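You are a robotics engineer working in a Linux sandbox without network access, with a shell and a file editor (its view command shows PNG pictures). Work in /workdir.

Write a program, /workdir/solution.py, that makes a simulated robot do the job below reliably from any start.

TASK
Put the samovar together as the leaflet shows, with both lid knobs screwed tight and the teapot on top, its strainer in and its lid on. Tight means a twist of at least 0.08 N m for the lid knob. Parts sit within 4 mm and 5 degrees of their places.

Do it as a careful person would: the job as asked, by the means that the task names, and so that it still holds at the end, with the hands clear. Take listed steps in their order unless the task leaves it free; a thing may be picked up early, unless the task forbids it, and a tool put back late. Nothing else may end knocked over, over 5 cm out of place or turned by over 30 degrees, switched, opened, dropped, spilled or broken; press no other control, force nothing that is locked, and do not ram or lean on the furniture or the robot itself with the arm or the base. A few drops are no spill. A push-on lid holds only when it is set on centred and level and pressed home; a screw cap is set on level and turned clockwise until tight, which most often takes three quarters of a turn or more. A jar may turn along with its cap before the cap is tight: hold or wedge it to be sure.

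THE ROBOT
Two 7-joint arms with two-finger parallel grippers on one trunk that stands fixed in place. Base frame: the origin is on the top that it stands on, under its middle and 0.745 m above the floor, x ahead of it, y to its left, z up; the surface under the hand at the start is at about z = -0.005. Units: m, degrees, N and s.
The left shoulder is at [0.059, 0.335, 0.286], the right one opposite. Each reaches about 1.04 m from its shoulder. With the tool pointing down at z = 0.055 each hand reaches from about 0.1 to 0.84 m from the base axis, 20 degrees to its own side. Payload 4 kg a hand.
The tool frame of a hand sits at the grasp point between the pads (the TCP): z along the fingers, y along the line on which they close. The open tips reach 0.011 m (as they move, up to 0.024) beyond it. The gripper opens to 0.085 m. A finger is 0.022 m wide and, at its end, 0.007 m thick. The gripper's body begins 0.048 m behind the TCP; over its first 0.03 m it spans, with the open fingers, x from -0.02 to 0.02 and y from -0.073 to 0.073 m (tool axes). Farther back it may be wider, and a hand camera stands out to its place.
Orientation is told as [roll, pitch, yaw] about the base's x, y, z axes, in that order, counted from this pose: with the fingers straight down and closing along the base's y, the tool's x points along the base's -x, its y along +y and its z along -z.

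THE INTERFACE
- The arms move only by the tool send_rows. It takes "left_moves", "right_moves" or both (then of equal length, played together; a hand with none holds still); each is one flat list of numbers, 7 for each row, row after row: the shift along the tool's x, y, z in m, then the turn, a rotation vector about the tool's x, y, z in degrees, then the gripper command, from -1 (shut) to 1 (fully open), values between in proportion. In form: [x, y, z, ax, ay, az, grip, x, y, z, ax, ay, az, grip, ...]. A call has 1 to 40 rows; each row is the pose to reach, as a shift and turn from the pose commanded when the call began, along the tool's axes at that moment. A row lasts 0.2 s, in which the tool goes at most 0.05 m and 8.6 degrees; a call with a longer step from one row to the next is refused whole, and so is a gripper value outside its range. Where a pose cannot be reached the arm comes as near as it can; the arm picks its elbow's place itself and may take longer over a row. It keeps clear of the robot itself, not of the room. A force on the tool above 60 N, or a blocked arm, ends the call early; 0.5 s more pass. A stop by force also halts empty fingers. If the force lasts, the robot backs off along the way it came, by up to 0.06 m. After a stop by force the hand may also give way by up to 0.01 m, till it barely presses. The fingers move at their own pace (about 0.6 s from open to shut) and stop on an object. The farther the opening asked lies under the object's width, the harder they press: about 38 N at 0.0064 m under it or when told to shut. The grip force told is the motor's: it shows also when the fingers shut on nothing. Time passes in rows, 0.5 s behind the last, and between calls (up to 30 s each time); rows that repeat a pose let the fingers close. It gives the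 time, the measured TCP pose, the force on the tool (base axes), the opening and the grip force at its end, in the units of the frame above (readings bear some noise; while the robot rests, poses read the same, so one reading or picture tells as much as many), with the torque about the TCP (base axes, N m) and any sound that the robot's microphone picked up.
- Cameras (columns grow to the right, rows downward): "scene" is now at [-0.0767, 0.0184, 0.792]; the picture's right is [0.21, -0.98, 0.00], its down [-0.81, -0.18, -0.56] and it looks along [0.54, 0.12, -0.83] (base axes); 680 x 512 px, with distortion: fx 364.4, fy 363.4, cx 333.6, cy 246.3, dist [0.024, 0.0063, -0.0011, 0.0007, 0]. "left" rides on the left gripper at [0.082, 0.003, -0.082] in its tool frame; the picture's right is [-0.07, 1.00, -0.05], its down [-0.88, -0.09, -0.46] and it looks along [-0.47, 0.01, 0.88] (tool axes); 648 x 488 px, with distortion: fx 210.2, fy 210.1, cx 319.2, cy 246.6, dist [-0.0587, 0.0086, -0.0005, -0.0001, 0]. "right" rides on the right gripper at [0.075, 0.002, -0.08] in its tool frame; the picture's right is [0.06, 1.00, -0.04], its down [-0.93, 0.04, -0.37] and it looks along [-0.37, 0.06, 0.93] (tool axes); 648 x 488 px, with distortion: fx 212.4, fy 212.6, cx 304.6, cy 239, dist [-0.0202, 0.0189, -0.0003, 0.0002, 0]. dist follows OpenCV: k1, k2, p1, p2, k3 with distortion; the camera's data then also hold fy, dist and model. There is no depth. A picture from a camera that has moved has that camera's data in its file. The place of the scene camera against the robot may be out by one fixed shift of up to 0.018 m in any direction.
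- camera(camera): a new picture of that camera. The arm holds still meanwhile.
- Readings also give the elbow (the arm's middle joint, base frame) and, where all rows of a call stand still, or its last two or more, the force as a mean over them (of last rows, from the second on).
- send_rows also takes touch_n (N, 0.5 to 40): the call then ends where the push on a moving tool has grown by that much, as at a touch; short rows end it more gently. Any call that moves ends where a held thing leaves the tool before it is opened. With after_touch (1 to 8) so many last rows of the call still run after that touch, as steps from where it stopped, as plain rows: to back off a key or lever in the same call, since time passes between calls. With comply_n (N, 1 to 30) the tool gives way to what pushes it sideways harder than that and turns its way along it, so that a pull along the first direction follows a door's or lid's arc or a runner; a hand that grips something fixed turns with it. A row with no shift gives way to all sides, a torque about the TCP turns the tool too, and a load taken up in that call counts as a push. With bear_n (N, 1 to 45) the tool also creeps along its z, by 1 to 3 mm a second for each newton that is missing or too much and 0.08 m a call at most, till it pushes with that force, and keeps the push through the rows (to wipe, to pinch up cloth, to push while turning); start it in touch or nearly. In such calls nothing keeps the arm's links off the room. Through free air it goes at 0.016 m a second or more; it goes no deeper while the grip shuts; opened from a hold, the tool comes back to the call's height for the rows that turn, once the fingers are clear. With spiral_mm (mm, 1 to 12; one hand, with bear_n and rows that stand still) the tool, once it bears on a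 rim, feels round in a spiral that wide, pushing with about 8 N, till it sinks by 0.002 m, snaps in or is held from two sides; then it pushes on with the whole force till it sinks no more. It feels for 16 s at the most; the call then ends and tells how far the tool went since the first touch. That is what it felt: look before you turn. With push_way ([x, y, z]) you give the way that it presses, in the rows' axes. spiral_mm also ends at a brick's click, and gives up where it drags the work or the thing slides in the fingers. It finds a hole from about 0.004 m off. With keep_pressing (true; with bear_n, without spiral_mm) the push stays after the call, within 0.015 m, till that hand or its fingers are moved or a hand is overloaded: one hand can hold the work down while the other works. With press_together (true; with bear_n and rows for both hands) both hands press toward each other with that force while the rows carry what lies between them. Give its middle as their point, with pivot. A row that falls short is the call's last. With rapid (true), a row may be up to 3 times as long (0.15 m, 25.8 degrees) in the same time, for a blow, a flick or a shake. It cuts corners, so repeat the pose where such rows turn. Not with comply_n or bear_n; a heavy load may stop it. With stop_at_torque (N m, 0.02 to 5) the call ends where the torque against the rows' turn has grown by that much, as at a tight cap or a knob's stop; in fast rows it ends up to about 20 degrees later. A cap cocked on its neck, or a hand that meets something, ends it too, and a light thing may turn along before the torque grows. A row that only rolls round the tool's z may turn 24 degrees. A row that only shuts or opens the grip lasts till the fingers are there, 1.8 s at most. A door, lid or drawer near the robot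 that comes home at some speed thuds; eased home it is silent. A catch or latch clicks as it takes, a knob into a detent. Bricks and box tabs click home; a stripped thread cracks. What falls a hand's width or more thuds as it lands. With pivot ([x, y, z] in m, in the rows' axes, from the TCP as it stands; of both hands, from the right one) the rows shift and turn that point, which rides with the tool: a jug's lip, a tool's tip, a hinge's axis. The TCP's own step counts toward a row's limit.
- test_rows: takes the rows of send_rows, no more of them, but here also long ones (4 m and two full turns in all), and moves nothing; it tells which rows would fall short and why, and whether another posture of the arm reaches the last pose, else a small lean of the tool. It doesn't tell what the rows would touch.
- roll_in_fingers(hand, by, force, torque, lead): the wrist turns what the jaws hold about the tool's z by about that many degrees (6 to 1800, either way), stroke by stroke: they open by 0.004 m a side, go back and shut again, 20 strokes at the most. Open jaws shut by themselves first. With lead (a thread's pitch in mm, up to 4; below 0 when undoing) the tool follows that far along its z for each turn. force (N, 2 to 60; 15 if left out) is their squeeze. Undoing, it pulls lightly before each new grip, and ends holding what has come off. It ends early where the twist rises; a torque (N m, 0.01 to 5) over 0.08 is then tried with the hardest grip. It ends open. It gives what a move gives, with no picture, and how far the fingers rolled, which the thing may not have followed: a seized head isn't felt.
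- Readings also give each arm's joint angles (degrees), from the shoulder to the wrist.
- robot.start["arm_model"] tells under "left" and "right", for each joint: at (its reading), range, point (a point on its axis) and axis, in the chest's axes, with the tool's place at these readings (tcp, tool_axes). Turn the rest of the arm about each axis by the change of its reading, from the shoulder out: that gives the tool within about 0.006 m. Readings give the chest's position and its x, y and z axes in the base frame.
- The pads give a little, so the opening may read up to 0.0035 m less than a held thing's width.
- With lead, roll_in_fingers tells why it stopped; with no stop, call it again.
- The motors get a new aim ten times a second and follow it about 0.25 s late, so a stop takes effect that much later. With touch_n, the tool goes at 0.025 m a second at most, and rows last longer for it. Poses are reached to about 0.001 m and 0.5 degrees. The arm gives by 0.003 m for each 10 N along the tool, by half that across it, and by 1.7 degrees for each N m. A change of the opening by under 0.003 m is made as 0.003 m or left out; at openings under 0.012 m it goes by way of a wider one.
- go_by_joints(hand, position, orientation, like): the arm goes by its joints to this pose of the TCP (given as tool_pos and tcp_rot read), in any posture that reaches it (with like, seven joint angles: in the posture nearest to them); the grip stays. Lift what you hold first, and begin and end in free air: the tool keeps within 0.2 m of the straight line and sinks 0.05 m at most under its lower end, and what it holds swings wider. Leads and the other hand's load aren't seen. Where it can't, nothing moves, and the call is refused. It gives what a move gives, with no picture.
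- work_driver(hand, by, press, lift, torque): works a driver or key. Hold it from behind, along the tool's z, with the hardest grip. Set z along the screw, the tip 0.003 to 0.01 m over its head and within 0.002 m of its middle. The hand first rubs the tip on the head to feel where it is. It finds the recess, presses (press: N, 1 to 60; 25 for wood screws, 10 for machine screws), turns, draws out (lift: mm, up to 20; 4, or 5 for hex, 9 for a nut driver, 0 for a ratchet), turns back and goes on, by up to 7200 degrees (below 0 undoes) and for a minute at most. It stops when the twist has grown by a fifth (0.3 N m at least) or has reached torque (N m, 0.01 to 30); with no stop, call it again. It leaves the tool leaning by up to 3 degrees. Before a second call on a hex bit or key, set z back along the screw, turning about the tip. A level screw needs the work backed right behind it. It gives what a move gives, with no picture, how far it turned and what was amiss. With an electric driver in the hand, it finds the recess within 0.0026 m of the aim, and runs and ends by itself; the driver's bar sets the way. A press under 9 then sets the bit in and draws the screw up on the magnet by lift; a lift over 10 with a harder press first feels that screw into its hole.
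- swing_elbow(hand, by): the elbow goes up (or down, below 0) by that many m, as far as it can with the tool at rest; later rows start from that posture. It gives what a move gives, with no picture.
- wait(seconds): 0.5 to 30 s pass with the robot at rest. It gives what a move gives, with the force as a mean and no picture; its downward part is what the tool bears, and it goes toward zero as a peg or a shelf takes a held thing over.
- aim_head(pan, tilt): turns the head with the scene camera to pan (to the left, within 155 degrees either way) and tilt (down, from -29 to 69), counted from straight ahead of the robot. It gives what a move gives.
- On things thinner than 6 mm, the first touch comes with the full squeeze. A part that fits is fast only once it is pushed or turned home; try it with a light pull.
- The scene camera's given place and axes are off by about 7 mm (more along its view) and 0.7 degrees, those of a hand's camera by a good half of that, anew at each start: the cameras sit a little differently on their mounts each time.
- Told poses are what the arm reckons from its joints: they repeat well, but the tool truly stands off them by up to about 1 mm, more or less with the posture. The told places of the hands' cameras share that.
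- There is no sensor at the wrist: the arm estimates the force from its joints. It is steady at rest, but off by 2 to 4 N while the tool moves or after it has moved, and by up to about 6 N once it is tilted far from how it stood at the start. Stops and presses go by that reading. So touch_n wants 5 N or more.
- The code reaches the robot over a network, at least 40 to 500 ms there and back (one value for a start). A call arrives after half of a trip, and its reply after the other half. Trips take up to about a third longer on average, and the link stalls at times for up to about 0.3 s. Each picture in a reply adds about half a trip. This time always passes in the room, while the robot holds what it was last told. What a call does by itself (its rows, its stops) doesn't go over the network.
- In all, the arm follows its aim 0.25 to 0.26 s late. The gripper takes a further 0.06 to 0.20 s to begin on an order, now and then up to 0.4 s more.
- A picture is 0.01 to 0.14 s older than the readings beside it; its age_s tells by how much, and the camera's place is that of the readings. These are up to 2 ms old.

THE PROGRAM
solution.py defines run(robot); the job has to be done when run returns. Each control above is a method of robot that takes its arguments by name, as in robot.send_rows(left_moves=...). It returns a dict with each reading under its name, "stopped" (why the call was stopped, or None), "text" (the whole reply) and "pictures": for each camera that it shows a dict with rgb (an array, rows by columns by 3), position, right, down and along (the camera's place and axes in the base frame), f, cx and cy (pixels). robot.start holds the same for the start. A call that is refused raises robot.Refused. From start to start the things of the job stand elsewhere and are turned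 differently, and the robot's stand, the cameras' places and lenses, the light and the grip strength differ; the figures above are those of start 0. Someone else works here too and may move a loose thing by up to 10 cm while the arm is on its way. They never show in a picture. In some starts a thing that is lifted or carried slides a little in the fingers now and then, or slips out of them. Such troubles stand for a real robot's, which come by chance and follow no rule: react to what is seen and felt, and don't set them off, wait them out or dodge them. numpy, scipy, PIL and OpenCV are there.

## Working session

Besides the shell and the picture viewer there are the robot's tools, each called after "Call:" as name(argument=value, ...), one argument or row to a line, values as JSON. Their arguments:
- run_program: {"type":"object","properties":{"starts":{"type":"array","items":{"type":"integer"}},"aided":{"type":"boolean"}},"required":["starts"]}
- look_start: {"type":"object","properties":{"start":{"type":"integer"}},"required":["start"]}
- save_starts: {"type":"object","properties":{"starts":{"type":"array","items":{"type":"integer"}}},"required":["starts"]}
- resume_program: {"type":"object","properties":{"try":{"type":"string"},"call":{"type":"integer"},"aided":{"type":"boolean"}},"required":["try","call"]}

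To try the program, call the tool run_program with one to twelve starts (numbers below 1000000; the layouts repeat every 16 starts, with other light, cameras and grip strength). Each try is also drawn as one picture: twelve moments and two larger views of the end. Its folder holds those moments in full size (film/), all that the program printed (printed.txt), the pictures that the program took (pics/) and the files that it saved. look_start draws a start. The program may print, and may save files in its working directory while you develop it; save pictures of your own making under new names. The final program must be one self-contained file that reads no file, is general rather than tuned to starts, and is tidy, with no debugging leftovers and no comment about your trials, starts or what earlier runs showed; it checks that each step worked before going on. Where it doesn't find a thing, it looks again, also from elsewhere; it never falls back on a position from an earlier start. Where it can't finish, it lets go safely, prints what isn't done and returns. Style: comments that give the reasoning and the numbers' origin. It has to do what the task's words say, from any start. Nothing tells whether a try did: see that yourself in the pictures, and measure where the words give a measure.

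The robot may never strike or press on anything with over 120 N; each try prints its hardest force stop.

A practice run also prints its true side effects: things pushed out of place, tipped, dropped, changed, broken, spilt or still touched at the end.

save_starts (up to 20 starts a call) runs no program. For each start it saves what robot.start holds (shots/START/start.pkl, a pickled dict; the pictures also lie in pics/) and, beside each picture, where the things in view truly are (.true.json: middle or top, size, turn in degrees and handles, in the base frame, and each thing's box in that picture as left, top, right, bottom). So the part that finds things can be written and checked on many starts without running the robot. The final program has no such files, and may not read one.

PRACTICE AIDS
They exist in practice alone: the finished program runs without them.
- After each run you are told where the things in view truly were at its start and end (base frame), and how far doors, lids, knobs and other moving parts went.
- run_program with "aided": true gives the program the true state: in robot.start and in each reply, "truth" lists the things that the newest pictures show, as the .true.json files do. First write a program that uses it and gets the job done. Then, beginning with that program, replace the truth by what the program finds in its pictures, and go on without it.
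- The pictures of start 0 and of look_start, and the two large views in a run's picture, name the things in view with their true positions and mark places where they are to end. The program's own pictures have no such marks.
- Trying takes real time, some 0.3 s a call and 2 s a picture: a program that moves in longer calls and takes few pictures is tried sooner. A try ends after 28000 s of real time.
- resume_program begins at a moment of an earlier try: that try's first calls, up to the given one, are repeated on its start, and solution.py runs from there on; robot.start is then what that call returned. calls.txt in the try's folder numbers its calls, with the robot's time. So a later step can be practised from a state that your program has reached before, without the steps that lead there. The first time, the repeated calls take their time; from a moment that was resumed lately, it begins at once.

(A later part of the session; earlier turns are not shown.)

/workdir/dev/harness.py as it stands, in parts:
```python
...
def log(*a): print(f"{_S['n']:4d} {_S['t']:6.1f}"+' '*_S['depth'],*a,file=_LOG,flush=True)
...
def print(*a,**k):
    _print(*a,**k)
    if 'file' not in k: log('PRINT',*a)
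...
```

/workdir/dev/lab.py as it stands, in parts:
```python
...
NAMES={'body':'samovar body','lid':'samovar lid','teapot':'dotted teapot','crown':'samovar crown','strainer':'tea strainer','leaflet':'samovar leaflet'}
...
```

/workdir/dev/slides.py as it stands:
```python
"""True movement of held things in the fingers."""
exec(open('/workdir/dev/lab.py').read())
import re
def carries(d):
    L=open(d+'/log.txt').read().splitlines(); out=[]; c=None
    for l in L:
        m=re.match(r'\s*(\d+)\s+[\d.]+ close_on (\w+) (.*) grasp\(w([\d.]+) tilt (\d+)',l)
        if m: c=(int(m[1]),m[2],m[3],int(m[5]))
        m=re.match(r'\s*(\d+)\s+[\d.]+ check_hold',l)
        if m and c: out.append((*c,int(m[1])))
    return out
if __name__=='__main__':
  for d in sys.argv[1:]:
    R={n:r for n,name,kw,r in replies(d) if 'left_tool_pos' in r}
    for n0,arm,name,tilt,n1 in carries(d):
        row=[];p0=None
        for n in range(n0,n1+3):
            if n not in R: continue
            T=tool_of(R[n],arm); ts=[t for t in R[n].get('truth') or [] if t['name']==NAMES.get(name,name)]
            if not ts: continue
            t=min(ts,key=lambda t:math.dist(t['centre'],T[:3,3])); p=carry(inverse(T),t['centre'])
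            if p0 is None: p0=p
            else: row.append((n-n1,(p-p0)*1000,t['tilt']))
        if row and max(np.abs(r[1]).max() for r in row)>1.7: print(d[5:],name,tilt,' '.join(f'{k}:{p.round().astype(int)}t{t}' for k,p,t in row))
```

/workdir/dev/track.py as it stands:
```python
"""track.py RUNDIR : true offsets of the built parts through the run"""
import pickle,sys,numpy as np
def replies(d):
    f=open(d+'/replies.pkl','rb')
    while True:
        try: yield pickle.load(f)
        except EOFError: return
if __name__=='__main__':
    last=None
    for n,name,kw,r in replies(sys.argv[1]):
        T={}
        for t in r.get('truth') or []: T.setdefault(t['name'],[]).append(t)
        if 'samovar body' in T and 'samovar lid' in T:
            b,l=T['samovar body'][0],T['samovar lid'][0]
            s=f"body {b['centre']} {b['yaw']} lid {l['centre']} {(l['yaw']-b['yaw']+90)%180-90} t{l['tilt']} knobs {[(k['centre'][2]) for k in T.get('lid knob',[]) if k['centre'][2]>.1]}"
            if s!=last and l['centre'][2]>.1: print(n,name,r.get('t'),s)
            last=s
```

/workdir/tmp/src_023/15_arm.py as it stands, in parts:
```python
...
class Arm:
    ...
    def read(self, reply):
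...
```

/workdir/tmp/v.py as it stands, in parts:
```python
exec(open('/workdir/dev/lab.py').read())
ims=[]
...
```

Call:
run_program(
  starts=[240,241,243,244,245,246,247,248,249,250,253,255],
  aided=true,
)

```text
start 240: the program ran to its end; ended at 1021 s after 382 calls; force stops 0; side effects: none; picture: runs/024_start240/film.png
truly, at the start (base frame, m): tap handle middle [0.54, 0.147, 0.036], turned -46.0 degrees; samovar lid middle [0.594, -0.205, 0.022], turned -84.0 degrees; samovar crown middle [0.356, 0.2, 0.029], turned 123.0 degrees; dotted teapot middle [0.191, 0.15, 0.04], turned -58.0 degrees; tea strainer middle [0.752, -0.142, 0.023], turned -84.0 degrees; teapot lid middle [0.172, 0.331, 0.009], turned 66.0 degrees; lid knob middle [0.678, -0.006, 0.016], turned 121.0 degrees; lid knob middle [0.722, -0.064, 0.016], turned -151.0 degrees; samovar body middle [0.432, -0.006, 0.084], turned 138.0 degrees; blue board middle [0.448, 0.012, -0.001], turned 138.0 degrees; wooden block middle [0.44, 0.16, 0.014], turned -132.0 degrees; samovar leaflet middle [0.47, -0.428, 0.128], turned 136.0 degrees
truly, at the end (base frame, m): tap handle middle [0.433, 0.139, 0.013], turned -13.0 degrees; samovar lid middle [0.594, -0.205, 0.022], turned -84.0 degrees; samovar crown middle [0.354, 0.203, 0.029], turned 122.0 degrees; dotted teapot middle [0.191, 0.15, 0.04], turned -58.0 degrees; tea strainer middle [0.752, -0.142, 0.023], turned -84.0 degrees; teapot lid middle [0.172, 0.331, 0.009], turned 66.0 degrees; lid knob middle [0.678, -0.006, 0.016], turned 121.0 degrees; lid knob middle [0.722, -0.064, 0.016], turned -151.0 degrees; gherkin middle [0.111, -0.59, 0.162], turned -77.0 degrees; open gherkin jar middle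 [0.09, -0.591, 0.174], turned -117.0 degrees; gherkin middle [0.09, -0.57, 0.164], turned -37.0 degrees; gherkin middle [0.033, -0.588, 0.156], turned -132.0 degrees; samovar leaflet middle [0.47, -0.428, 0.128], turned 136.0 degrees; gherkin middle [0.018, -0.563, 0.16], turned -12.0 degrees
Trouble: the right arm stopped: stopped in row 4 (right hand): the held thing left the tool; the commanded pose is now the measured one.
Trouble: the tap handle is not where it was.
Trouble: the right arm stopped: practice drop.
Trouble: the fingers shut to 0 mm on the tap handle.
Trouble: the fingers shut to 4 mm on the tap handle.
Trouble: the fingers shut to 30 mm on the tap handle.
Trouble: the right arm stopped: it fell short.
Trouble: the tap handle is not where it was.
Trouble: the fingers met something on their way to the tap handle.
Trouble: the tap handle is not where it was.
Trouble: the fingers met something on their way to the tap handle.
Trouble: the tap handle is not where it was.
Trouble: the fingers met something on their way to the tap handle.
Trouble: the tap handle is not where it was.
Trouble: the fingers met something on their way to the tap handle.
Trouble: the tap handle is not where it was.
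Trouble: the fingers met something on their way to the tap handle.
Trouble: the tap handle could not be put in its place.
Not done: tap handle, lid, lid knob, lid knob, crown, teapot, strainer, teapot lid.

start 241: the program ran to its end; ended at 1760 s after 791 calls; force stops 0; side effects: samovar strainer on the floor; picture: runs/024_start241/film.png
truly, at the start (base frame, m): tap handle middle [0.472, 0.164, 0.037], turned 127.0 degrees; samovar lid middle [0.673, -0.27, 0.023], turned 28.0 degrees; samovar crown middle [0.364, 0.186, 0.03], turned 39.0 degrees; dotted teapot middle [0.157, 0.07, 0.041], turned -39.0 degrees; tea strainer middle [0.793, -0.129, 0.024], turned -155.0 degrees; teapot lid middle [0.193, 0.224, 0.019], turned -59.0 degrees; lid knob middle [0.6, 0.012, 0.017], turned 59.0 degrees; lid knob middle [0.519, 0.113, 0.017], turned 87.0 degrees; samovar body middle [0.43, -0.04, 0.085], turned 140.0 degrees; wooden block middle [0.431, 0.126, 0.015], turned -130.0 degrees; blue board middle [0.445, -0.022, 0.0], turned 140.0 degrees; samovar leaflet middle [0.41, -0.475, 0.128], turned 147.0 degrees
truly, at the end (base frame, m): tap handle middle [0.486, 0.026, 0.109], turned 140.0 degrees; samovar lid middle [0.408, -0.067, 0.176], turned 140.0 degrees; samovar crown middle [0.408, -0.067, 0.193], turned -40.0 degrees; dotted teapot middle [0.407, -0.067, 0.238], turned 141.0 degrees; teapot lid middle [0.193, 0.224, 0.019], turned -59.0 degrees; lid knob middle [0.455, -0.107, 0.183], turned -179.0 degrees; lid knob middle [0.361, -0.027, 0.183], turned -143.0 degrees; gherkin middle [0.082, -0.623, 0.163], turned -90.0 degrees; samovar leaflet middle [0.41, -0.475, 0.128], turned 147.0 degrees; gherkin middle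 [0.066, -0.599, 0.165], turned -50.0 degrees; open gherkin jar middle [0.062, -0.619, 0.175], turned -130.0 degrees; gherkin middle [0.058, -0.64, 0.162], turned -130.0 degrees; gherkin middle [0.041, -0.615, 0.166], turned -10.0 degrees
Trouble: the right arm stopped: stopped in row 10 (right hand): the held thing left the tool; the commanded pose is now the measured one.
Trouble: the right arm stopped: practice drop.
Trouble: the strainer is not where it was.
Trouble: the strainer is not where it was.
Trouble: the strainer is not where it was.
Trouble: the strainer is not where it was.
Trouble: the strainer is not where it was.
Trouble: the strainer is not where it was.
Trouble: the strainer is not where it was.
Trouble: the strainer is not where it was.
Trouble: the strainer is not where it was.
Trouble: the left arm has no free way to [ 0.5  -0.07  0.35].
Trouble: the strainer was not found.
Trouble: no hand can take the strainer where it lies.
Trouble: the strainer is not where it was.
Trouble: the right arm has no free way to [ 0.05 -0.09  0.32].
Trouble: the strainer is not where it was.
Trouble: the strainer is not where it was.
Trouble: the strainer is not where it was.
Trouble: the strainer could not be put in its place.
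Not done: strainer, teapot lid.

start 243: the program ran to its end; ended at 2030 s after 859 calls; force stops 0; side effects: none; picture: runs/024_start243/film.png
truly, at the start (base frame, m): tap handle middle [0.553, 0.068, 0.032], turned 119.0 degrees; samovar lid middle [0.657, -0.214, 0.018], turned -42.0 degrees; samovar crown middle [0.324, 0.173, 0.025], turned 128.0 degrees; dotted teapot middle [0.235, 0.049, 0.036], turned 121.0 degrees; tea strainer middle [0.573, -0.126, 0.02], turned -147.0 degrees; teapot lid middle [0.141, 0.271, 0.006], turned -133.0 degrees; lid knob middle [0.692, 0.001, 0.013], turned -144.0 degrees; lid knob middle [0.791, -0.116, 0.013], turned 132.0 degrees; samovar body middle [0.437, -0.033, 0.08], turned 141.0 degrees; samovar leaflet middle [0.446, -0.411, 0.124], turned 134.0 degrees; wooden block middle [0.436, 0.133, 0.01], turned -129.0 degrees; blue board middle [0.452, -0.014, -0.004], turned 141.0 degrees
truly, at the end (base frame, m): tap handle middle [0.492, 0.034, 0.104], turned 141.0 degrees; samovar lid middle [0.415, -0.06, 0.171], turned -41.0 degrees; samovar crown middle [0.415, -0.061, 0.188], turned -99.0 degrees; dotted teapot middle [0.415, -0.06, 0.233], turned 141.0 degrees; tea strainer middle [0.475, -0.134, 0.02], turned -82.0 degrees; teapot lid middle [0.143, 0.271, 0.006], turned -135.0 degrees; lid knob middle [0.462, -0.1, 0.179], turned 129.0 degrees; lid knob middle [0.368, -0.02, 0.179], turned 37.0 degrees; gherkin middle [0.114, -0.587, 0.16], turned -109.0 degrees; gherkin middle [0.101, -0.614, 0.159], turned -149.0 degrees; open gherkin jar middle [0.094, -0.594, 0.171], turned 171.0 degrees; gherkin middle [0.087, -0.575, 0.162], turned -69.0 degrees; gherkin middle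 [0.075, -0.601, 0.157], turned 171.0 degrees; samovar leaflet middle [0.446, -0.411, 0.124], turned 134.0 degrees
Trouble: the right arm stopped: practice drop.
Trouble: the left arm stopped: practice drop.
Trouble: the right arm stopped: practice drop.
Trouble: the crown hangs askew.
Trouble: no hand can take the crown where it lies.
Trouble: the crown is not where it was.
Trouble: the left arm stopped: practice drop.
Trouble: the strainer is not where it was.
Trouble: the fingers shut to 14 mm on the strainer.
Trouble: the strainer is not where it was.
Trouble: the strainer is not where it was.
Trouble: the strainer does not sit in the fingers as it should.
Trouble: the strainer is not where it was.
Trouble: no hand can take the strainer where it lies.
Trouble: the strainer is not where it was.
Trouble: the strainer does not sit in the fingers as it should.
Trouble: the fingers shut to 0 mm on the strainer.
Trouble: the fingers shut to 14 mm on the strainer.
Trouble: the strainer is not where it was.
Trouble: the strainer does not sit in the fingers as it should.
Trouble: the strainer is not where it was.
Trouble: the strainer does not sit in the fingers as it should.
Trouble: the strainer could not be put in its place.
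Not done: strainer, teapot lid.

start 244: the program ran to its end; ended at 1054 s after 509 calls; force stops 0; side effects: none; picture: runs/024_start244/film.png
truly, at the start (base frame, m): tap handle middle [0.575, 0.045, 0.032], turned -48.0 degrees; samovar lid middle [0.567, -0.243, 0.018], turned -20.0 degrees; samovar crown middle [0.388, 0.23, 0.025], turned -110.0 degrees; dotted teapot middle [0.19, 0.118, 0.036], turned -40.0 degrees; tea strainer middle [0.299, 0.31, 0.02], turned -148.0 degrees; teapot lid middle [0.646, -0.064, 0.015], turned 11.0 degrees; lid knob middle [0.55, 0.073, 0.013], turned -120.0 degrees; lid knob middle [0.736, -0.207, 0.013], turned 127.0 degrees; samovar body middle [0.428, -0.025, 0.08], turned 132.0 degrees; wooden block middle [0.455, 0.139, 0.01], turned -138.0 degrees; blue board middle [0.446, -0.009, -0.004], turned 132.0 degrees
truly, at the end (base frame, m): tap handle middle [0.493, 0.032, 0.104], turned -48.0 degrees; samovar lid middle [0.402, -0.048, 0.171], turned -50.0 degrees; samovar crown middle [0.402, -0.049, 0.188], turned 170.0 degrees; dotted teapot middle [0.404, -0.048, 0.233], turned 132.0 degrees; tea strainer middle [0.404, -0.047, 0.259], turned 54.0 degrees; teapot lid middle [0.404, -0.047, 0.286], turned 58.0 degrees; lid knob middle [0.442, -0.095, 0.179], turned 42.0 degrees; lid knob middle [0.362, -0.001, 0.179], turned -16.0 degrees; samovar leaflet middle [0.391, -0.42, 0.124], turned 127.0 degrees; gherkin middle [-0.005, -0.548, 0.159], turned -98.0 degrees
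Trouble: the lid knob does not sit in the fingers as it should.
Trouble: the right arm stopped: practice drop.
Trouble: the right arm stopped: practice drop.
The samovar is put together.

start 245: the program ran to its end; ended at 2517 s after 1126 calls; force stops 0; side effects: samovar crown was dropped, not set down; samovar key was dropped, not set down; samovar teapot was dropped, not set down; picture: runs/024_start245/film.png
truly, at the start (base frame, m): tap handle middle [0.462, 0.138, 0.036], turned -128.0 degrees; samovar lid middle [0.585, -0.199, 0.022], turned -98.0 degrees; samovar crown middle [0.335, 0.208, 0.029], turned -56.0 degrees; dotted teapot middle [0.197, 0.084, 0.04], turned -172.0 degrees; tea strainer middle [0.141, 0.149, 0.023], turned -112.0 degrees; teapot lid middle [0.757, -0.122, 0.018], turned -110.0 degrees; lid knob middle [0.56, 0.055, 0.016], turned 35.0 degrees; lid knob middle [0.544, 0.152, 0.007], turned 68.0 degrees; samovar body middle [0.415, -0.034, 0.084], turned 137.0 degrees; blue board middle [0.432, -0.017, -0.001], turned 137.0 degrees; wooden block middle [0.426, 0.132, 0.014], turned -133.0 degrees
truly, at the end (base frame, m): tap handle middle [0.473, 0.029, 0.108], turned 137.0 degrees; samovar lid middle [0.391, -0.061, 0.175], turned -45.0 degrees; samovar crown middle [0.392, -0.061, 0.192], turned 88.0 degrees; dotted teapot middle [0.271, 0.113, 0.048], turned 158.0 degrees; tea strainer middle [0.141, 0.149, 0.023], turned -112.0 degrees; teapot lid middle [0.757, -0.122, 0.018], turned -110.0 degrees; lid knob middle [0.348, -0.017, 0.182], turned 136.0 degrees; lid knob middle [0.435, -0.105, 0.182], turned -79.0 degrees; samovar leaflet middle [0.396, -0.471, 0.127], turned 120.0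 degrees; gherkin middle [0.036, -0.597, 0.162], turned -93.0 degrees; gherkin middle [0.021, -0.572, 0.164], turned -53.0 degrees; open gherkin jar middle [0.016, -0.592, 0.174], turned -133.0 degrees; gherkin middle [0.011, -0.612, 0.161], turned -133.0 degrees; gherkin middle [-0.004, -0.587, 0.165], turned -13.0 degrees
Trouble: the left arm stopped: practice drop.
Trouble: the right arm stopped: practice drop.
Trouble: the left arm stopped: practice drop.
Trouble: the left arm stopped: stopped in row 4 (left hand): the held thing left the tool; the commanded pose is now the measured one.
Trouble: the left arm stopped: practice drop.
Trouble: the crown is not where it was.
Trouble: no hand can take the crown where it lies.
Trouble: the crown is not where it was.
Trouble: the right arm stopped: practice drop.
Trouble: the teapot was not found.
Trouble: the teapot is not where it was.
Trouble: the teapot was not found.
Trouble: the teapot is not where it was.
Trouble: the teapot is not where it was.
Trouble: the teapot was not found.
Trouble: the teapot was not found.
Trouble: the teapot was not found.
Trouble: the teapot was not found.
Trouble: the teapot was not found.
Trouble: the teapot was not found.
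Trouble: the teapot was not found.
Trouble: the teapot was not found.
Trouble: the teapot was not found.
Trouble: the teapot was not found.
Trouble: the teapot could not be put in its place.
Not done: teapot, strainer, teapot lid.

start 246: the program ran to its end; ended at 683 s after 363 calls; force stops 0; side effects: none; picture: runs/024_start246/film.png
truly, at the start (base frame, m): tap handle middle [0.61, 0.011, 0.033], turned 154.0 degrees; samovar lid middle [0.654, -0.284, 0.019], turned 50.0 degrees; samovar crown middle [0.343, 0.234, 0.026], turned -176.0 degrees; dotted teapot middle [0.228, 0.092, 0.037], turned -34.0 degrees; tea strainer middle [0.77, -0.107, 0.02], turned 22.0 degrees; teapot lid middle [0.152, 0.208, 0.015], turned 9.0 degrees; lid knob middle [0.605, -0.064, 0.013], turned -127.0 degrees; lid knob middle [0.558, -0.157, 0.013], turned -122.0 degrees; samovar body middle [0.424, -0.026, 0.081], turned 137.0 degrees; wooden block middle [0.435, 0.14, 0.011], turned -133.0 degrees; blue board middle [0.44, -0.008, -0.004], turned 137.0 degrees; samovar leaflet middle [0.428, -0.45, 0.124], turned 148.0 degrees
truly, at the end (base frame, m): tap handle middle [0.482, 0.037, 0.105], turned 137.0 degrees; samovar lid middle [0.628, -0.184, 0.019], turned 41.0 degrees; samovar crown middle [0.343, 0.234, 0.026], turned -176.0 degrees; dotted teapot middle [0.228, 0.092, 0.037], turned -34.0 degrees; tea strainer middle [0.77, -0.107, 0.02], turned 22.0 degrees; teapot lid middle [0.152, 0.208, 0.015], turned 9.0 degrees; lid knob middle [0.605, -0.064, 0.013], turned -127.0 degrees; lid knob middle [0.719, -0.207, 0.013], turned -133.0 degrees; samovar leaflet middle [0.428, -0.45, 0.124], turned 148.0 degrees; gherkin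 middle [0.025, -0.587, 0.161], turned -101.0 degrees; gherkin middle [0.016, -0.615, 0.159], turned -141.0 degrees; open gherkin jar middle [0.007, -0.597, 0.171], turned 179.0 degrees; gherkin middle [-0.003, -0.578, 0.162], turned -61.0 degrees; gherkin middle [-0.012, -0.606, 0.158], turned 179.0 degrees
Trouble: the right arm stopped: practice drop.
Trouble: the fingers shut to 0 mm on the lid.
Trouble: the fingers shut to 0 mm on the lid.
Trouble: the fingers shut to 0 mm on the lid.
Trouble: the fingers shut to 0 mm on the lid.
Trouble: the fingers shut to 0 mm on the lid.
Trouble: the fingers shut to 0 mm on the lid.
Trouble: the fingers shut to 0 mm on the lid.
Trouble: the fingers shut to 0 mm on the lid.
Trouble: the fingers shut to 0 mm on the lid.
Trouble: the fingers shut to 0 mm on the lid.
Trouble: the lid is not where it was.
Trouble: the fingers shut to 0 mm on the lid.
Trouble: the fingers shut to 0 mm on the lid.
Trouble: the fingers shut to 0 mm on the lid.
Trouble: the fingers shut to 0 mm on the lid.
Trouble: the lid could not be put in its place.
Not done: lid, lid knob, lid knob, crown, teapot, strainer, teapot lid.

start 247: the program ran to its end; ended at 1896 s after 792 calls; force stops 0; side effects: samovar strainer on the floor; picture: runs/024_start247/film.png
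truly, at the start (base frame, m): tap handle middle [0.45, 0.318, 0.038], turned -154.0 degrees; samovar lid middle [0.764, 0.062, 0.024], turned 70.0 degrees; samovar crown middle [0.325, 0.238, 0.031], turned -115.0 degrees; dotted teapot middle [0.247, 0.113, 0.042], turned -178.0 degrees; tea strainer middle [0.196, 0.308, 0.025], turned 76.0 degrees; teapot lid middle [0.856, 0.256, 0.02], turned 41.0 degrees; lid knob middle [0.643, 0.259, 0.018], turned -152.0 degrees; lid knob middle [0.787, 0.28, 0.018], turned -129.0 degrees; samovar body middle [0.51, 0.133, 0.086], turned 175.0 degrees; blue board middle [0.512, 0.157, 0.001], turned 175.0 degrees; wooden block middle [0.417, 0.271, 0.016], turned -95.0 degrees
truly, at the end (base frame, m): tap handle middle [0.518, 0.219, 0.11], turned 175.0 degrees; samovar lid middle [0.508, 0.096, 0.177], turned -6.0 degrees; samovar crown middle [0.508, 0.096, 0.194], turned -91.0 degrees; dotted teapot middle [0.507, 0.096, 0.239], turned 175.0 degrees; teapot lid middle [0.856, 0.256, 0.02], turned 41.0 degrees; lid knob middle [0.57, 0.09, 0.184], turned -94.0 degrees; lid knob middle [0.446, 0.103, 0.184], turned 116.0 degrees; gherkin middle [0.518, -0.561, 0.167], turned 25.0 degrees; tin lid middle [0.467, -0.667, 0.121], turned -95.0 degrees; gherkin middle [0.529, -0.533, 0.166], turned -15.0 degrees; open gherkin jar middle [0.537, -0.552, 0.176], turned -95.0 degrees; gherkin middle [0.545, -0.571, 0.163], turned -95.0 degrees; gherkin middle [0.556, -0.544, 0.164], turned -55.0 degrees
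Trouble: the left arm stopped: practice drop.
Trouble: the left arm stopped: practice drop.
Trouble: the left arm stopped: practice drop.
Trouble: the right arm stopped: practice drop.
Trouble: the right arm has no free way to [0.48 0.06 0.27].
Trouble: the right arm stopped: practice drop.
Trouble: the strainer is not where it was.
Trouble: the strainer is not where it was.
Trouble: the strainer is not where it was.
Trouble: the strainer is not where it was.
Trouble: the strainer is not where it was.
Trouble: the strainer is not where it was.
Trouble: the strainer is not where it was.
Trouble: the strainer is not where it was.
Trouble: the strainer is not where it was.
Trouble: the strainer is not where it was.
Trouble: the strainer is not where it was.
Trouble: the strainer is not where it was.
Trouble: the strainer is not where it was.
Trouble: the right arm has no free way to [-0.04 -0.14  0.32].
Trouble: the strainer is not where it was.
Trouble: the right arm has no free way to [-0.04 -0.13  0.32].
Trouble: the strainer is not where it was.
Trouble: the strainer could not be put in its place.
Not done: strainer, teapot lid.

start 248: the program ran to its end; ended at 1450 s after 725 calls; force stops 0; side effects: none; picture: runs/024_start248/film.png
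truly, at the start (base frame, m): tap handle middle [0.249, 0.358, 0.023], turned 147.0 degrees; samovar lid middle [0.754, 0.089, 0.018], turned -35.0 degrees; samovar crown middle [0.28, 0.244, 0.025], turned 151.0 degrees; dotted teapot middle [0.276, 0.077, 0.036], turned -114.0 degrees; tea strainer middle [0.855, 0.303, 0.019], turned -130.0 degrees; teapot lid middle [0.122, 0.2, 0.005], turned -116.0 degrees; lid knob middle [0.478, 0.298, 0.012], turned 144.0 degrees; lid knob middle [0.536, 0.315, 0.012], turned -150.0 degrees; samovar body middle [0.519, 0.145, 0.08], turned 177.0 degrees; wooden block middle [0.421, 0.28, 0.01], turned -93.0 degrees; blue board middle [0.52, 0.169, -0.005], turned 177.0 degrees
truly, at the end (base frame, m): tap handle middle [0.524, 0.23, 0.104], turned 175.0 degrees; samovar lid middle [0.515, 0.107, 0.171], turned 174.0 degrees; samovar crown middle [0.515, 0.108, 0.188], turned 53.0 degrees; dotted teapot middle [0.514, 0.107, 0.233], turned 175.0 degrees; tea strainer middle [0.515, 0.107, 0.258], turned -155.0 degrees; teapot lid middle [0.514, 0.106, 0.285], turned -149.0 degrees; lid knob middle [0.453, 0.113, 0.178], turned -49.0 degrees; lid knob middle [0.576, 0.101, 0.178], turned 99.0 degrees; gherkin middle [0.546, -0.548, 0.161], turned 27.0 degrees; tin lid middle [0.498, -0.656, 0.115], turned -93.0 degrees; gherkin middle [0.556, -0.521, 0.16], turned -13.0 degrees; open gherkin jar middle [0.564, -0.539, 0.17], turned -93.0 degrees; gherkin middle [0.573, -0.558, 0.157], turned -93.0 degrees; gherkin middle [0.583, -0.531, 0.158], turned -53.0 degrees
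Trouble: the left arm stopped: practice drop.
Trouble: the tap handle is not where it was.
Trouble: the fingers shut to 21 mm on the tap handle.
Trouble: the left arm stopped: stopped in row 4 (left hand): the held thing left the tool; the commanded pose is now the measured one.
Trouble: the left arm stopped: stopped in row 4 (left hand): the held thing left the tool; the commanded pose is now the measured one.
Trouble: the left arm stopped: stopped in row 9 (left hand): the held thing left the tool; the commanded pose is now the measured one.
Trouble: the right arm stopped: practice drop.
Trouble: the right arm stopped: practice drop.
The samovar is put together.

start 249: the program ran to its end; ended at 911 s after 442 calls; force stops 0; side effects: none; picture: runs/024_start249/film.png
truly, at the start (base frame, m): tap handle middle [0.576, -0.058, 0.035], turned -137.0 degrees; samovar lid middle [0.541, -0.33, 0.021], turned -46.0 degrees; samovar crown middle [0.307, 0.187, 0.028], turned -4.0 degrees; dotted teapot middle [0.157, 0.092, 0.039], turned -50.0 degrees; tea strainer middle [0.176, 0.258, 0.022], turned -39.0 degrees; teapot lid middle [0.657, -0.153, 0.017], turned -63.0 degrees; lid knob middle [0.505, 0.04, 0.015], turned 135.0 degrees; lid knob middle [0.703, -0.212, 0.015], turned 91.0 degrees; samovar body middle [0.353, -0.06, 0.083], turned 130.0 degrees; wooden block middle [0.383, 0.104, 0.013], turned -140.0 degrees; blue board middle [0.371, -0.044, -0.002], turned 130.0 degrees
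truly, at the end (base frame, m): tap handle middle [0.418, -0.005, 0.107], turned -51.0 degrees; samovar lid middle [0.324, -0.082, 0.174], turned -51.0 degrees; samovar crown middle [0.325, -0.083, 0.191], turned -74.0 degrees; dotted teapot middle [0.325, -0.082, 0.236], turned 130.0 degrees; tea strainer middle [0.325, -0.083, 0.261], turned 5.0 degrees; teapot lid middle [0.324, -0.083, 0.288], turned -36.0 degrees; lid knob middle [0.286, -0.034, 0.181], turned -22.0 degrees; lid knob middle [0.363, -0.13, 0.181], turned -142.0 degrees; samovar leaflet middle [0.371, -0.497, 0.126], turned 128.0 degrees
Trouble: the right arm stopped: practice drop.
The samovar is put together.

start 250: the program ran to its end; ended at 2002 s after 743 calls; force stops 0; side effects: samovar crown on the floor; picture: runs/024_start250/film.png
truly, at the start (base frame, m): tap handle middle [0.511, 0.085, 0.031], turned 52.0 degrees; samovar lid middle [0.597, -0.215, 0.017], turned 60.0 degrees; samovar crown middle [0.373, 0.2, 0.024], turned 174.0 degrees; dotted teapot middle [0.167, 0.072, 0.035], turned 134.0 degrees; tea strainer middle [0.718, -0.174, 0.019], turned 101.0 degrees; teapot lid middle [0.186, 0.201, 0.014], turned 78.0 degrees; lid knob middle [0.591, 0.013, 0.011], turned 145.0 degrees; lid knob middle [0.718, -0.126, 0.011], turned -122.0 degrees; samovar body middle [0.409, -0.064, 0.079], turned 140.0 degrees; wooden block middle [0.413, 0.102, 0.009], turned -130.0 degrees; blue board middle [0.425, -0.046, -0.005], turned 140.0 degrees; samovar leaflet middle [0.436, -0.464, 0.123], turned 142.0 degrees
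truly, at the end (base frame, m): tap handle middle [0.465, 0.001, 0.103], turned -40.0 degrees; samovar lid middle [0.385, -0.092, 0.17], turned 140.0 degrees; samovar crown middle [1.307, 0.796, -0.713], turned -54.0 degrees; dotted teapot middle [0.167, 0.072, 0.035], turned 134.0 degrees; tea strainer middle [0.718, -0.174, 0.019], turned 101.0 degrees; teapot lid middle [0.186, 0.201, 0.014], turned 78.0 degrees; lid knob middle [0.337, -0.052, 0.177], turned -111.0 degrees; lid knob middle [0.432, -0.132, 0.177], turned -115.0 degrees; samovar leaflet middle [0.436, -0.464, 0.123], turned 142.0 degrees; gherkin middle [0.054, -0.643, 0.158], turned -90.0 degrees; gherkin middle [0.037, -0.618, 0.159], turned -50.0 degrees; open gherkin jar middle [0.033, -0.638, 0.169], turned -130.0 degrees; gherkin middle [0.029, -0.659, 0.156], turned -130.0 degrees; gherkin middle [0.013, -0.634, 0.161], turned -10.0 degrees
Trouble: the right arm stopped: practice drop.
Trouble: the crown is not where it was.
Trouble: the crown is not where it was.
Trouble: the crown is not where it was.
Trouble: the crown is not where it was.
Trouble: the right arm has no free way to [-0.05 -0.14  0.32].
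Trouble: the crown is not where it was.
Trouble: the right arm has no free way to [-0.02 -0.2   0.34].
Trouble: the right arm has no free way to [-0.05 -0.15  0.32].
Trouble: the crown is not where it was.
Trouble: the crown is not where it was.
Trouble: the right arm has no free way to [ 0.01 -0.19  0.34].
Trouble: the right arm has no free way to [-0.   -0.13  0.32].
Trouble: the crown is not where it was.
Trouble: the right arm has no free way to [-0.01 -0.2   0.34].
Trouble: the right arm has no free way to [-0.04 -0.15  0.32].
Trouble: the crown is not where it was.
Trouble: the crown is not where it was.
Trouble: the crown is not where it was.
Trouble: the crown is not where it was.
Trouble: the crown is not where it was.
Trouble: the crown is not where it was.
Trouble: the crown is not where it was.
Trouble: the crown could not be put in its place.
Not done: crown, teapot, strainer, teapot lid.

start 253: the program ran to its end; ended at 958 s after 471 calls; force stops 0; side effects: none; picture: runs/024_start253/film.png
truly, at the start (base frame, m): tap handle middle [0.647, 0.037, 0.038], turned 71.0 degrees; samovar lid middle [0.588, -0.155, 0.024], turned 146.0 degrees; samovar crown middle [0.338, 0.276, 0.031], turned 81.0 degrees; dotted teapot middle [0.171, 0.115, 0.042], turned 126.0 degrees; tea strainer middle [0.497, 0.146, 0.026], turned -88.0 degrees; teapot lid middle [0.252, 0.345, 0.021], turned -141.0 degrees; lid knob middle [0.683, -0.012, 0.018], turned -118.0 degrees; lid knob middle [0.756, -0.123, 0.018], turned -166.0 degrees; samovar body middle [0.423, 0.004, 0.086], turned 139.0 degrees; wooden block middle [0.429, 0.17, 0.016], turned -131.0 degrees; blue board middle [0.439, 0.022, 0.002], turned 139.0 degrees;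 samovar leaflet middle [0.493, -0.416, 0.13], turned 140.0 degrees
truly, at the end (base frame, m): tap handle middle [0.479, 0.068, 0.11], turned 139.0 degrees; samovar lid middle [0.649, -0.108, 0.024], turned 2.0 degrees; samovar crown middle [0.338, 0.276, 0.031], turned 81.0 degrees; dotted teapot middle [0.171, 0.115, 0.042], turned 126.0 degrees; tea strainer middle [0.497, 0.146, 0.026], turned -88.0 degrees; teapot lid middle [0.252, 0.345, 0.021], turned -141.0 degrees; lid knob middle [0.712, 0.016, 0.012], turned 67.0 degrees; lid knob middle [0.756, -0.123, 0.018], turned -166.0 degrees; gherkin middle [0.058, -0.569, 0.165], turned -91.0 degrees; gherkin middle [0.042, -0.544, 0.166], turned -51.0 degrees; open gherkin jar middle [0.038, -0.565, 0.176], turned -131.0 degrees; samovar leaflet middle [0.493, -0.416, 0.13], turned 140.0 degrees; gherkin middle [0.018, -0.56, 0.168], turned -11.0 degrees
Trouble: the left arm stopped: practice drop.
Trouble: the right arm stopped: practice drop.
Trouble: the lid is not where it was.
Trouble: the fingers shut to 0 mm on the lid.
Trouble: the fingers shut to 0 mm on the lid.
Trouble: the fingers shut to 0 mm on the lid.
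Trouble: the fingers shut to 0 mm on the lid.
Trouble: the fingers shut to 0 mm on the lid.
Trouble: the fingers shut to 0 mm on the lid.
Trouble: the fingers shut to 0 mm on the lid.
Trouble: the lid is not where it was.
Trouble: the fingers shut to 0 mm on the lid.
Trouble: the fingers shut to 0 mm on the lid.
Trouble: the lid is not where it was.
Trouble: the lid is not where it was.
Trouble: the fingers shut to 0 mm on the lid.
Trouble: the fingers shut to 0 mm on the lid.
Trouble: the lid could not be put in its place.
Not done: lid, lid knob, lid knob, crown, teapot, strainer, teapot lid.

start 255: the program ran to its end; ended at 1518 s after 646 calls; force stops 0; side effects: none; picture: runs/024_start255/film.png
truly, at the start (base frame, m): tap handle middle [0.528, 0.117, 0.03], turned -104.0 degrees; samovar lid middle [0.56, -0.231, 0.025], turned 162.0 degrees; samovar crown middle [0.357, 0.192, 0.032], turned -108.0 degrees; dotted teapot middle [0.147, 0.063, 0.043], turned 113.0 degrees; tea strainer middle [0.722, -0.101, 0.026], turned -73.0 degrees; teapot lid middle [0.242, 0.277, 0.021], turned -30.0 degrees; lid knob middle [0.63, -0.069, 0.019], turned -136.0 degrees; lid knob middle [0.575, 0.049, 0.019], turned -127.0 degrees; wooden block middle [0.417, 0.115, 0.017], turned -130.0 degrees; samovar body middle [0.414, -0.052, 0.087], turned 140.0 degrees; blue board middle [0.429, -0.033, 0.002], turned 140.0 degrees; samovar leaflet middle [0.455, -0.44, 0.13], turned 137.0 degrees
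truly, at the end (base frame, m): tap handle middle [0.47, 0.013, 0.111], turned 139.0 degrees; samovar lid middle [0.391, -0.08, 0.178], turned 140.0 degrees; samovar crown middle [0.421, 0.102, 0.035], turned 119.0 degrees; dotted teapot middle [0.147, 0.063, 0.043], turned 113.0 degrees; tea strainer middle [0.722, -0.101, 0.026], turned -73.0 degrees; teapot lid middle [0.242, 0.277, 0.021], turned -30.0 degrees; lid knob middle [0.344, -0.04, 0.185], turned -98.0 degrees; lid knob middle [0.438, -0.12, 0.185], turned 62.0 degrees; gherkin middle [0.056, -0.629, 0.165], turned -90.0 degrees; samovar leaflet middle [0.455, -0.44, 0.13], turned 137.0 degrees; gherkin middle [0.04, -0.604, 0.167], turned -50.0 degrees; open gherkin jar middle [0.036, -0.625, 0.177], turned -130.0 degrees; gherkin middle [0.032, -0.645, 0.164], turned -130.0 degrees; gherkin middle [0.016, -0.621, 0.168], turned -10.0 degrees
Trouble: the left arm stopped: practice drop.
Trouble: the left arm stopped: practice drop.
Trouble: the right arm stopped: practice drop.
Trouble: the crown hangs askew.
Trouble: no hand can take the crown where it lies.
Trouble: the crown is not where it was.
Trouble: the crown is not where it was.
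Trouble: no hand can take the crown where it lies.
Trouble: the crown is not where it was.
Trouble: the crown is not where it was.
Trouble: the crown is not where it was.
Trouble: the crown is not where it was.
Trouble: the crown is not where it was.
Trouble: the crown is not where it was.
Trouble: the crown is not where it was.
Trouble: the crown is not where it was.
Trouble: the crown is not where it was.
Trouble: the crown is not where it was.
Trouble: the crown could not be put in its place.
Not done: crown, teapot, strainer, teapot lid.
```

```bash
cd /workdir; for s in 240 241 245 248; do echo "== $s"; grep -B3 -A4 "! send_rows.*left the tool" runs/024_start$s/log.txt | grep "close_on\|! send\|note_fall" | cut -c1-130; done; export OMP_NUM_THREADS=1; python3 dev/slides.py runs/024_* 2>&1 | awk '{m=0; s=$0; gsub(/[][]/," ",s); n=split(s,a," "); for(i=n-3;i<n;i++){v=a[i]<0?-a[i]:a[i]; if(v+0>m)m=v+0}; if(m>=4)print}' | cut -c1-170
```

```text
== 240
  55  151.5 close_on right tap handle grasp(w0.0385 tilt 0) ->  0.038 q[ 49  64 -13  45  12  72  -4] F[ 1.4  0.7 -0.2] 
  58  155.4 ! send_rows stopped in row 4 (right hand): the held thing left the tool; the commanded pose is now the measured one  
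  59  156.7 note_fall tap handle  ->  at [0.4895 0.0575 0.1137] 
 116  277.0 ! send_rows stopped in row 2 (right hand): the held thing left the tool; the commanded pose is now the measured one  
 116  277.0 close_on right tap handle grasp(w0.061 tilt 100) TROUBLE the fingers shut to 0 mm on the tap handle like -1.00
== 241
 237  472.8 close_on right lid knob grasp(w0.025 tilt 45) ->  0.0248 q[  -2   64   20   76   41   44 -115] F[ 1.6 -1.2  0.4] 
 240  476.9 ! send_rows stopped in row 10 (right hand): the held thing left the tool; the commanded pose is now the measured one t
 241  477.9 note_fall lid knob  ->  at [ 0.6562 -0.02    0.126 ] 
== 245
 250  512.5 close_on left lid knob grasp(w0.025 tilt 0) ->  0.0249 q[-27  64 -14  50  14  67  80] F[-1.8  0.4 -1.5] 
 253  518.3 close_on left lid knob grasp(w0.025 tilt 0) ->  0.0249 q[-33  63   4  51  -4  67  -2] F[-1.9  0.6 -0.4] 
 255  520.4 ! send_rows stopped in row 4 (left hand): the held thing left the tool; the commanded pose is now the measured one  
 256  521.5 note_fall lid knob  ->  at [ 0.6235 -0.0192  0.0483] 
== 248
 194  432.7 close_on left lid grasp(w0.048 tilt 10) ->  0.0475 q[-17  67  -2  43  -2  60  18] F[-1.3 -0.9  0.2] 
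 196  434.4 ! send_rows stopped in row 4 (left hand): the held thing left the tool; the commanded pose is now the measured one  
 197  435.5 note_fall lid  ->  at [0.7547 0.0886 0.0447] 
 227  483.4 close_on left lid grasp(w0.048 tilt 10) ->  0.0475 q[-25  68  11  40  -6  64 -29] F[-2.1  0.1  1.3] 
 230  486.7 ! send_rows stopped in row 4 (left hand): the held thing left the tool; the commanded pose is now the measured one  
 231  487.8 note_fall lid  ->  at [0.7544 0.088  0.1567] 
 378  783.0 close_on left lid knob grasp(w0.025 tilt 90) ->  0.0248 q[ -31   44   39  112  -44   40 -107] F[-0.8 -1.   0.4] 
 381  788.1 ! send_rows stopped in row 9 (left hand): the held thing left the tool; the commanded pose is now the measured one thu
 382  789.1 note_fall lid knob  ->  at [0.5489 0.3121 0.1179] 
024_start244 lid 0 -2:[ 0  0 -1]t0 -1:[-6  0  1]t1 1:[-6  1  2]t4 2:[-6  1  2]t4
024_start244 lid knob 60 -4:[0 0 0]t90 -3:[ 1 -1  0]t0 -2:[0 0 0]t0 -1:[-22   0  -2]t0 1:[-22   0  -3]t0 2:[-40  86 329]t0
024_start244 strainer 30 -2:[ 0  0 -1]t75 -1:[-5  0  4]t5 1:[-6  0  4]t6 2:[-5  0  4]t6
024_start247 crown 0 -2:[-1 -1  0]t0 -1:[-1  0  7]t0 1:[1 0 7]t1 2:[0 0 8]t1
024_start248 tap handle 0 -2:[0 0 0]t0 -1:[0 0 1]t0 1:[0 0 4]t1 2:[0 0 4]t1
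```

```bash
cd /workdir && cat > dev/falls.py <<'EOF'
"""Where dropped things ended."""
exec(open('/workdir/dev/lab.py').read())
import re
for d in sys.argv[1:]:
    L=open(d+'/log.txt').read().splitlines(); R={n:r for n,name,kw,r in replies(d)}
    for i,l in enumerate(L):
        m=re.match(r'\s*(\d+)\s+[\d.]+ note_fall (.*?)\s+->\s+at \[(.*)\]',l)
        if not m: continue
        n,name,p=int(m[1]),m[2],np.array(m[3].split(),float); real='practice' not in L[i-1]; out=''
        for k in range(n+4,n+40):
            ts=[t for t in R.get(k,{}).get('truth') or [] if t['name']==NAMES.get(name,name)]
            if ts: t=min(ts,key=lambda t:math.dist(t['centre'][:2],p[:2])+(t['centre'][2]>.1)*.1); out=f"{np.round(t['centre'],3)} d={math.dist(t['centre'][:2],p[:2]):.2f} tilt {t['tilt']}"; break
        print(d[5:],'REAL' if real else 'prac',name,p.round(2),'->',out)
EOF
export OMP_NUM_THREADS=1; python3 dev/falls.py runs/022_start21[03] runs/023_start2{26,30,32,39} runs/024_*
```

```text
022_start210 REAL teapot lid [0.3  0.4  0.04] -> [0.291 0.485 0.005] d=0.09 tilt 140
022_start213 REAL lid knob [ 0.48 -0.08  0.21] -> [ 0.503 -0.139  0.016] d=0.07 tilt 90
023_start226 REAL lid knob [ 0.58 -0.12  0.12] -> [ 0.462 -0.166  0.012] d=0.12 tilt 90
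023_start230 REAL teapot [0.23 0.09 0.05] -> [0.231 0.091 0.037] d=0.00 tilt 0
023_start232 REAL strainer [0.71 0.16 0.25] -> [0.689 0.047 0.019] d=0.11 tilt 180
023_start232 REAL strainer [0.71 0.27 0.14] -> [0.712 0.267 0.019] d=0.00 tilt 180
023_start232 REAL strainer [0.71 0.27 0.14] -> [0.709 0.276 0.019] d=0.01 tilt 180
023_start232 REAL strainer [0.71 0.27 0.08] -> [0.714 0.265 0.019] d=0.01 tilt 180
023_start232 REAL strainer [0.71 0.27 0.14] -> [0.725 0.252 0.019] d=0.02 tilt 180
023_start239 REAL lid knob [0.56 0.03 0.12] -> [ 0.551 -0.056  0.019] d=0.08 tilt 90
023_start239 REAL teapot [0.25 0.07 0.15] -> [0.204 0.093 0.043] d=0.06 tilt 0
024_start240 REAL tap handle [0.49 0.06 0.11] -> [0.53  0.105 0.013] d=0.06 tilt 101
024_start240 prac tap handle [0.42 0.22 0.08] -> [0.477 0.178 0.013] d=0.07 tilt 101
024_start241 REAL lid knob [ 0.66 -0.02  0.13] -> [0.573 0.021 0.017] d=0.09 tilt 90
024_start241 REAL strainer [ 0.66 -0.07  0.23] -> [ 0.671  0.238 -0.721] d=0.30 tilt 74
024_start243 prac lid knob [ 0.67 -0.26  0.13] -> [ 0.674 -0.265  0.013] d=0.01 tilt 90
024_start243 prac lid knob [ 0.66 -0.01  0.12] -> [ 0.685 -0.008  0.013] d=0.03 tilt 90
024_start243 prac crown [ 0.41 -0.06  0.23] -> [0.444 0.167 0.029] d=0.23 tilt 175
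024_start243 prac strainer [ 0.53 -0.13  0.29] -> [ 0.475 -0.134  0.02 ] d=0.05 tilt 180
024_start244 REAL lid knob [ 0.69 -0.23  0.02] -> [ 0.687 -0.24   0.015] d=0.01 tilt 0
024_start244 prac strainer [0.39 0.17 0.22] -> [0.335 0.153 0.02 ] d=0.06 tilt 180
024_start244 prac teapot lid [ 0.5  -0.03  0.28] -> [ 0.568 -0.041  0.015] d=0.07 tilt 0
024_start245 prac tap handle [0.47 0.06 0.11] -> [0.469 0.092 0.036] d=0.03 tilt 0
024_start245 prac lid knob [0.6  0.03 0.12] -> [0.616 0.022 0.016] d=0.02 tilt 90
024_start245 prac lid knob [ 0.59 -0.09  0.12] -> [ 0.62  -0.157  0.016] d=0.08 tilt 90
024_start245 REAL lid knob [ 0.62 -0.02  0.05] -> [ 0.626 -0.02   0.019] d=0.00 tilt 0
024_start245 prac crown [ 0.4  -0.02  0.24] -> [0.363 0.047 0.041] d=0.08 tilt 59
024_start245 prac teapot [0.33 0.02 0.23] -> [0.271 0.113 0.048] d=0.11 tilt 57
024_start246 prac lid [ 0.45 -0.07  0.25] -> [ 0.599 -0.148  0.019] d=0.17 tilt 180
024_start247 prac lid [0.62 0.08 0.22] -> [0.69  0.06  0.024] d=0.08 tilt 0
024_start247 prac lid knob [0.37 0.04 0.22] -> [0.334 0.102 0.018] d=0.07 tilt 90
024_start247 prac lid knob [0.7  0.17 0.17] -> [0.791 0.276 0.018] d=0.14 tilt 90
024_start247 prac crown [0.48 0.13 0.26] -> [0.426 0.18  0.031] d=0.07 tilt 0
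024_start247 REAL strainer [0.42 0.22 0.23] -> 
024_start248 prac tap handle [0.51 0.24 0.11] -> [0.482 0.244 0.009] d=0.03 tilt 101
024_start248 REAL lid [0.75 0.09 0.04] -> [0.755 0.088 0.018] d=0.00 tilt 0
024_start248 REAL lid [0.75 0.09 0.16] -> [0.758 0.086 0.018] d=0.00 tilt 0
024_start248 REAL lid knob [0.55 0.31 0.12] -> [0.484 0.288 0.012] d=0.07 tilt 90
024_start248 prac crown [0.43 0.19 0.19] -> [0.362 0.211 0.025] d=0.07 tilt 0
024_start248 prac teapot lid [0.38 0.23 0.24] -> [0.33  0.231 0.014] d=0.05 tilt 0
024_start249 prac strainer [0.28 0.11 0.21] -> [0.346 0.225 0.022] d=0.13 tilt 180
024_start250 prac crown [0.41 0.04 0.2 ] -> [ 1.307  0.796 -0.713] d=1.17 tilt 59
024_start253 prac tap handle [0.51 0.06 0.12] -> [0.582 0.045 0.038] d=0.07 tilt 0
024_start253 prac lid [ 0.42 -0.03  0.21] -> [ 0.635 -0.107  0.024] d=0.23 tilt 180
024_start255 prac lid knob [0.56 0.03 0.12] -> [0.582 0.035 0.019] d=0.02 tilt 90
024_start255 prac lid knob [0.56 0.01 0.16] -> [0.463 0.031 0.019] d=0.10 tilt 90
024_start255 prac crown [ 0.39 -0.07  0.24] -> [0.421 0.102 0.035] d=0.17 tilt 175
```

```bash
cd /workdir && cat > dev/lg.sh <<'EOF'
#!/bin/bash
# lg.sh RUN FROM TO
awk -v a=$2 -v b=$3 '$1+0>=a && $1+0<=b' runs/$1/log.txt | grep -v " level \|REF\|PRINT\|== adv\|advance .*TROUBLE\|prepare .*TROUBLE\|recover\|study_seat\|still_there .* True\|^      " | sed -E 's/^ *([0-9]+) +[0-9.]+ /\1 /; s/ q\[.*//; s/; the commanded.*//; s/  +/ /g' | cut -c1-150
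EOF
chmod +x dev/lg.sh; dev/lg.sh 024_start240 58 215; echo; dev/lg.sh 024_start248 55 175
```

```text
58 ! send_rows stopped in row 4 (right hand): the held thing left the tool
59 note_fall tap handle -> at [0.4895 0.0575 0.1137] 
63 pin_askew tap handle False err[-40.9 -47.8 95.7] tilt 0.0/101 yaw -46.6 like 0.04
63 inspect right tap handle TROUBLE the tap handle is not where it was like 0.16
74 seek tap handle -> err[ 0.4 -0.5 0.9] tilt 99.9/101 yaw -0.0 like 0.25 [5s]
80 study right tap handle -> err[-0.1 -0.2 0.1] tilt 100.1/101 yaw 0.1 like 0.75 
80 prepare tap handle -> plan(-106 right grasp(w0.021 tilt 110) to [0.285 0.279 0.018] tilt 100) False [6s]
87 close_on right tap handle grasp(w0.021 tilt 110) -> 0.0208
90 ! send_rows practice drop 
91 note_fall tap handle -> at [0.4175 0.2162 0.083 ] 
103 seek tap handle -> err[ 1. -1. 2.6] tilt 108.2/101 yaw 1.0 like 0.52 [3s]
110 study right tap handle -> err[-0.1 -0.3 0.3] tilt 100.0/101 yaw 0.3 like 0.60 
110 prepare tap handle -> plan(-97 right grasp(w0.061 tilt 100) to [0.263 0.288 0.018] tilt 100) False [7s]
116 ! send_rows stopped in row 2 (right hand): the held thing left the tool
116 close_on right tap handle grasp(w0.061 tilt 100) TROUBLE the fingers shut to 0 mm on the tap handle like -1.00
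123 study left tap handle -> err[-2. -1.3 -2.3] tilt 100.2/101 yaw 0.8 like 0.71 
130 study right tap handle -> err[-0.2 -0.1 -0. ] tilt 100.0/101 yaw 0.7 like 0.73 
130 prepare tap handle -> plan(-98 right grasp(w0.061 tilt 100) to [0.263 0.288 0.018] tilt 100) False [11s]
136 close_on right tap handle grasp(w0.061 tilt 100) TROUBLE the fingers shut to 4 mm on the tap handle like -1.00
144 study right tap handle -> err[-1.1 0.3 0.2] tilt 100.1/101 yaw 0.4 like 0.72 
144 prepare tap handle -> plan(-116 right grasp(w0.063 tilt 100) to [0.263 0.288 0.018] tilt 100) False [7s]
150 close_on right tap handle grasp(w0.063 tilt 100) TROUBLE the fingers shut to 30 mm on the tap handle like -1.00
152 study right tap handle TROUBLE the tap handle is not where it was like -1.00
160 seek tap handle -> err[ -6.4 -26.6 2. ] tilt 100.0/101 yaw -1.1 like 0.15 [4s]
167 study right tap handle -> err[-0.4 -0.1 -0.4] tilt 100.0/101 yaw 0.0 like 0.75 
167 prepare tap handle -> plan(-136 right grasp(w0.038 tilt 100) to [0.285 0.341 0.018] tilt 100) False [6s]
171 ! send_rows stopped in row 13 (right hand): the force on the tool changed by as much as was asked
173 study left tap handle TROUBLE the tap handle is not where it was like -1.00
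212 seek tap handle -> err[ -6.3 -26.7 2. ] tilt 100.0/101 yaw 0.3 like 0.19 [23s]

59 seek tap handle -> err[-1.4 -0.4 0.3] tilt 0.3/0 yaw -1.2 like 0.34 [23s]
70 study left tap handle -> err[0.3 0.1 0.2] tilt 0.3/0 yaw -0.5 like 0.50 
70 prepare tap handle -> plan(80 left grasp(w0.0385 tilt 30) to [0.523 0.231 0.072] tilt 0) True 
75 close_on left tap handle grasp(w0.0385 tilt 30) -> 0.038
78 ! send_rows practice drop thud 
79 note_fall tap handle -> at [0.5121 0.2439 0.1065] 
83 pin_askew tap handle False err[ 41.6 -13.9 94.4] tilt 0.0/101 yaw -63.5 like 0.08
83 inspect left tap handle TROUBLE the tap handle is not where it was like 0.27
93 seek tap handle -> err[ 1.6 -0.9 -0.1] tilt 99.9/101 yaw -1.3 like 0.22 [6s]
97 study left tap handle -> err[ 1.5 -0.7 -0.8] tilt 99.9/101 yaw 0.8 like 0.58 
97 prepare tap handle -> plan(-127 left grasp(w0.051 tilt 120) to [0.705 0.249 0.013] tilt 100) False [9s]
102 close_on left tap handle grasp(w0.051 tilt 120) TROUBLE the fingers shut to 21 mm on the tap handle like -1.00
108 study left tap handle -> err[ 0.5 -1.5 -0.3] tilt 99.9/101 yaw -1.0 like 0.60 
108 prepare tap handle -> plan(-112 left grasp(w0.021 tilt 130) to [0.683 0.302 0.013] tilt 100) False [9s]
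114 close_on left tap handle grasp(w0.021 tilt 130) -> 0.0209
119 check_hold left -> err[ 0.7 -1.5 -0.4] tilt 100.1/101 yaw 0.0 like 0.85 moved [ 0.7 -0.1 0.7] [ 0. 0.3 -0. ] 
122 lower left 0.0080 -> 0.0004 off [0.6 0.5]
130 study left tap handle -> err[ 0.5 -0.7 -1.2] tilt 100.0/101 yaw -0.0 like 0.63 
130 prepare tap handle -> plan(-14 left grasp(w0.021 tilt 50) to [ 0.683 0.271 -0.001] tilt 0) False [4s]
138 close_on left tap handle grasp(w0.021 tilt 50) -> 0.0209
144 check_hold left -> err[ 0.5 -0.6 1. ] tilt 0.5/3 yaw 1.1 like 0.62 moved [ 0.1 -0.2 0.2] [-0. 0.1 0.2] 
147 lower left 0.0080 -> 0.0016 off [ 0.2 -0.6]
163 study left tap handle -> err[-0.2 0.1 -0.5] tilt 0.1/0 yaw -0.2 like 0.77 
163 prepare tap handle -> plan(107 left grasp(w0.006 tilt 0) to [0.524 0.231 0.072] tilt 0) True 
169 close_on left tap handle grasp(w0.006 tilt 0) -> 0.0059
173 check_hold left -> err[-0.4 -0.4 0.6] tilt 0.3/0 yaw -0.3 like 0.56 moved [-0.5 -0.1 -0.3] [ 0. -0.2 -0. ] 
```

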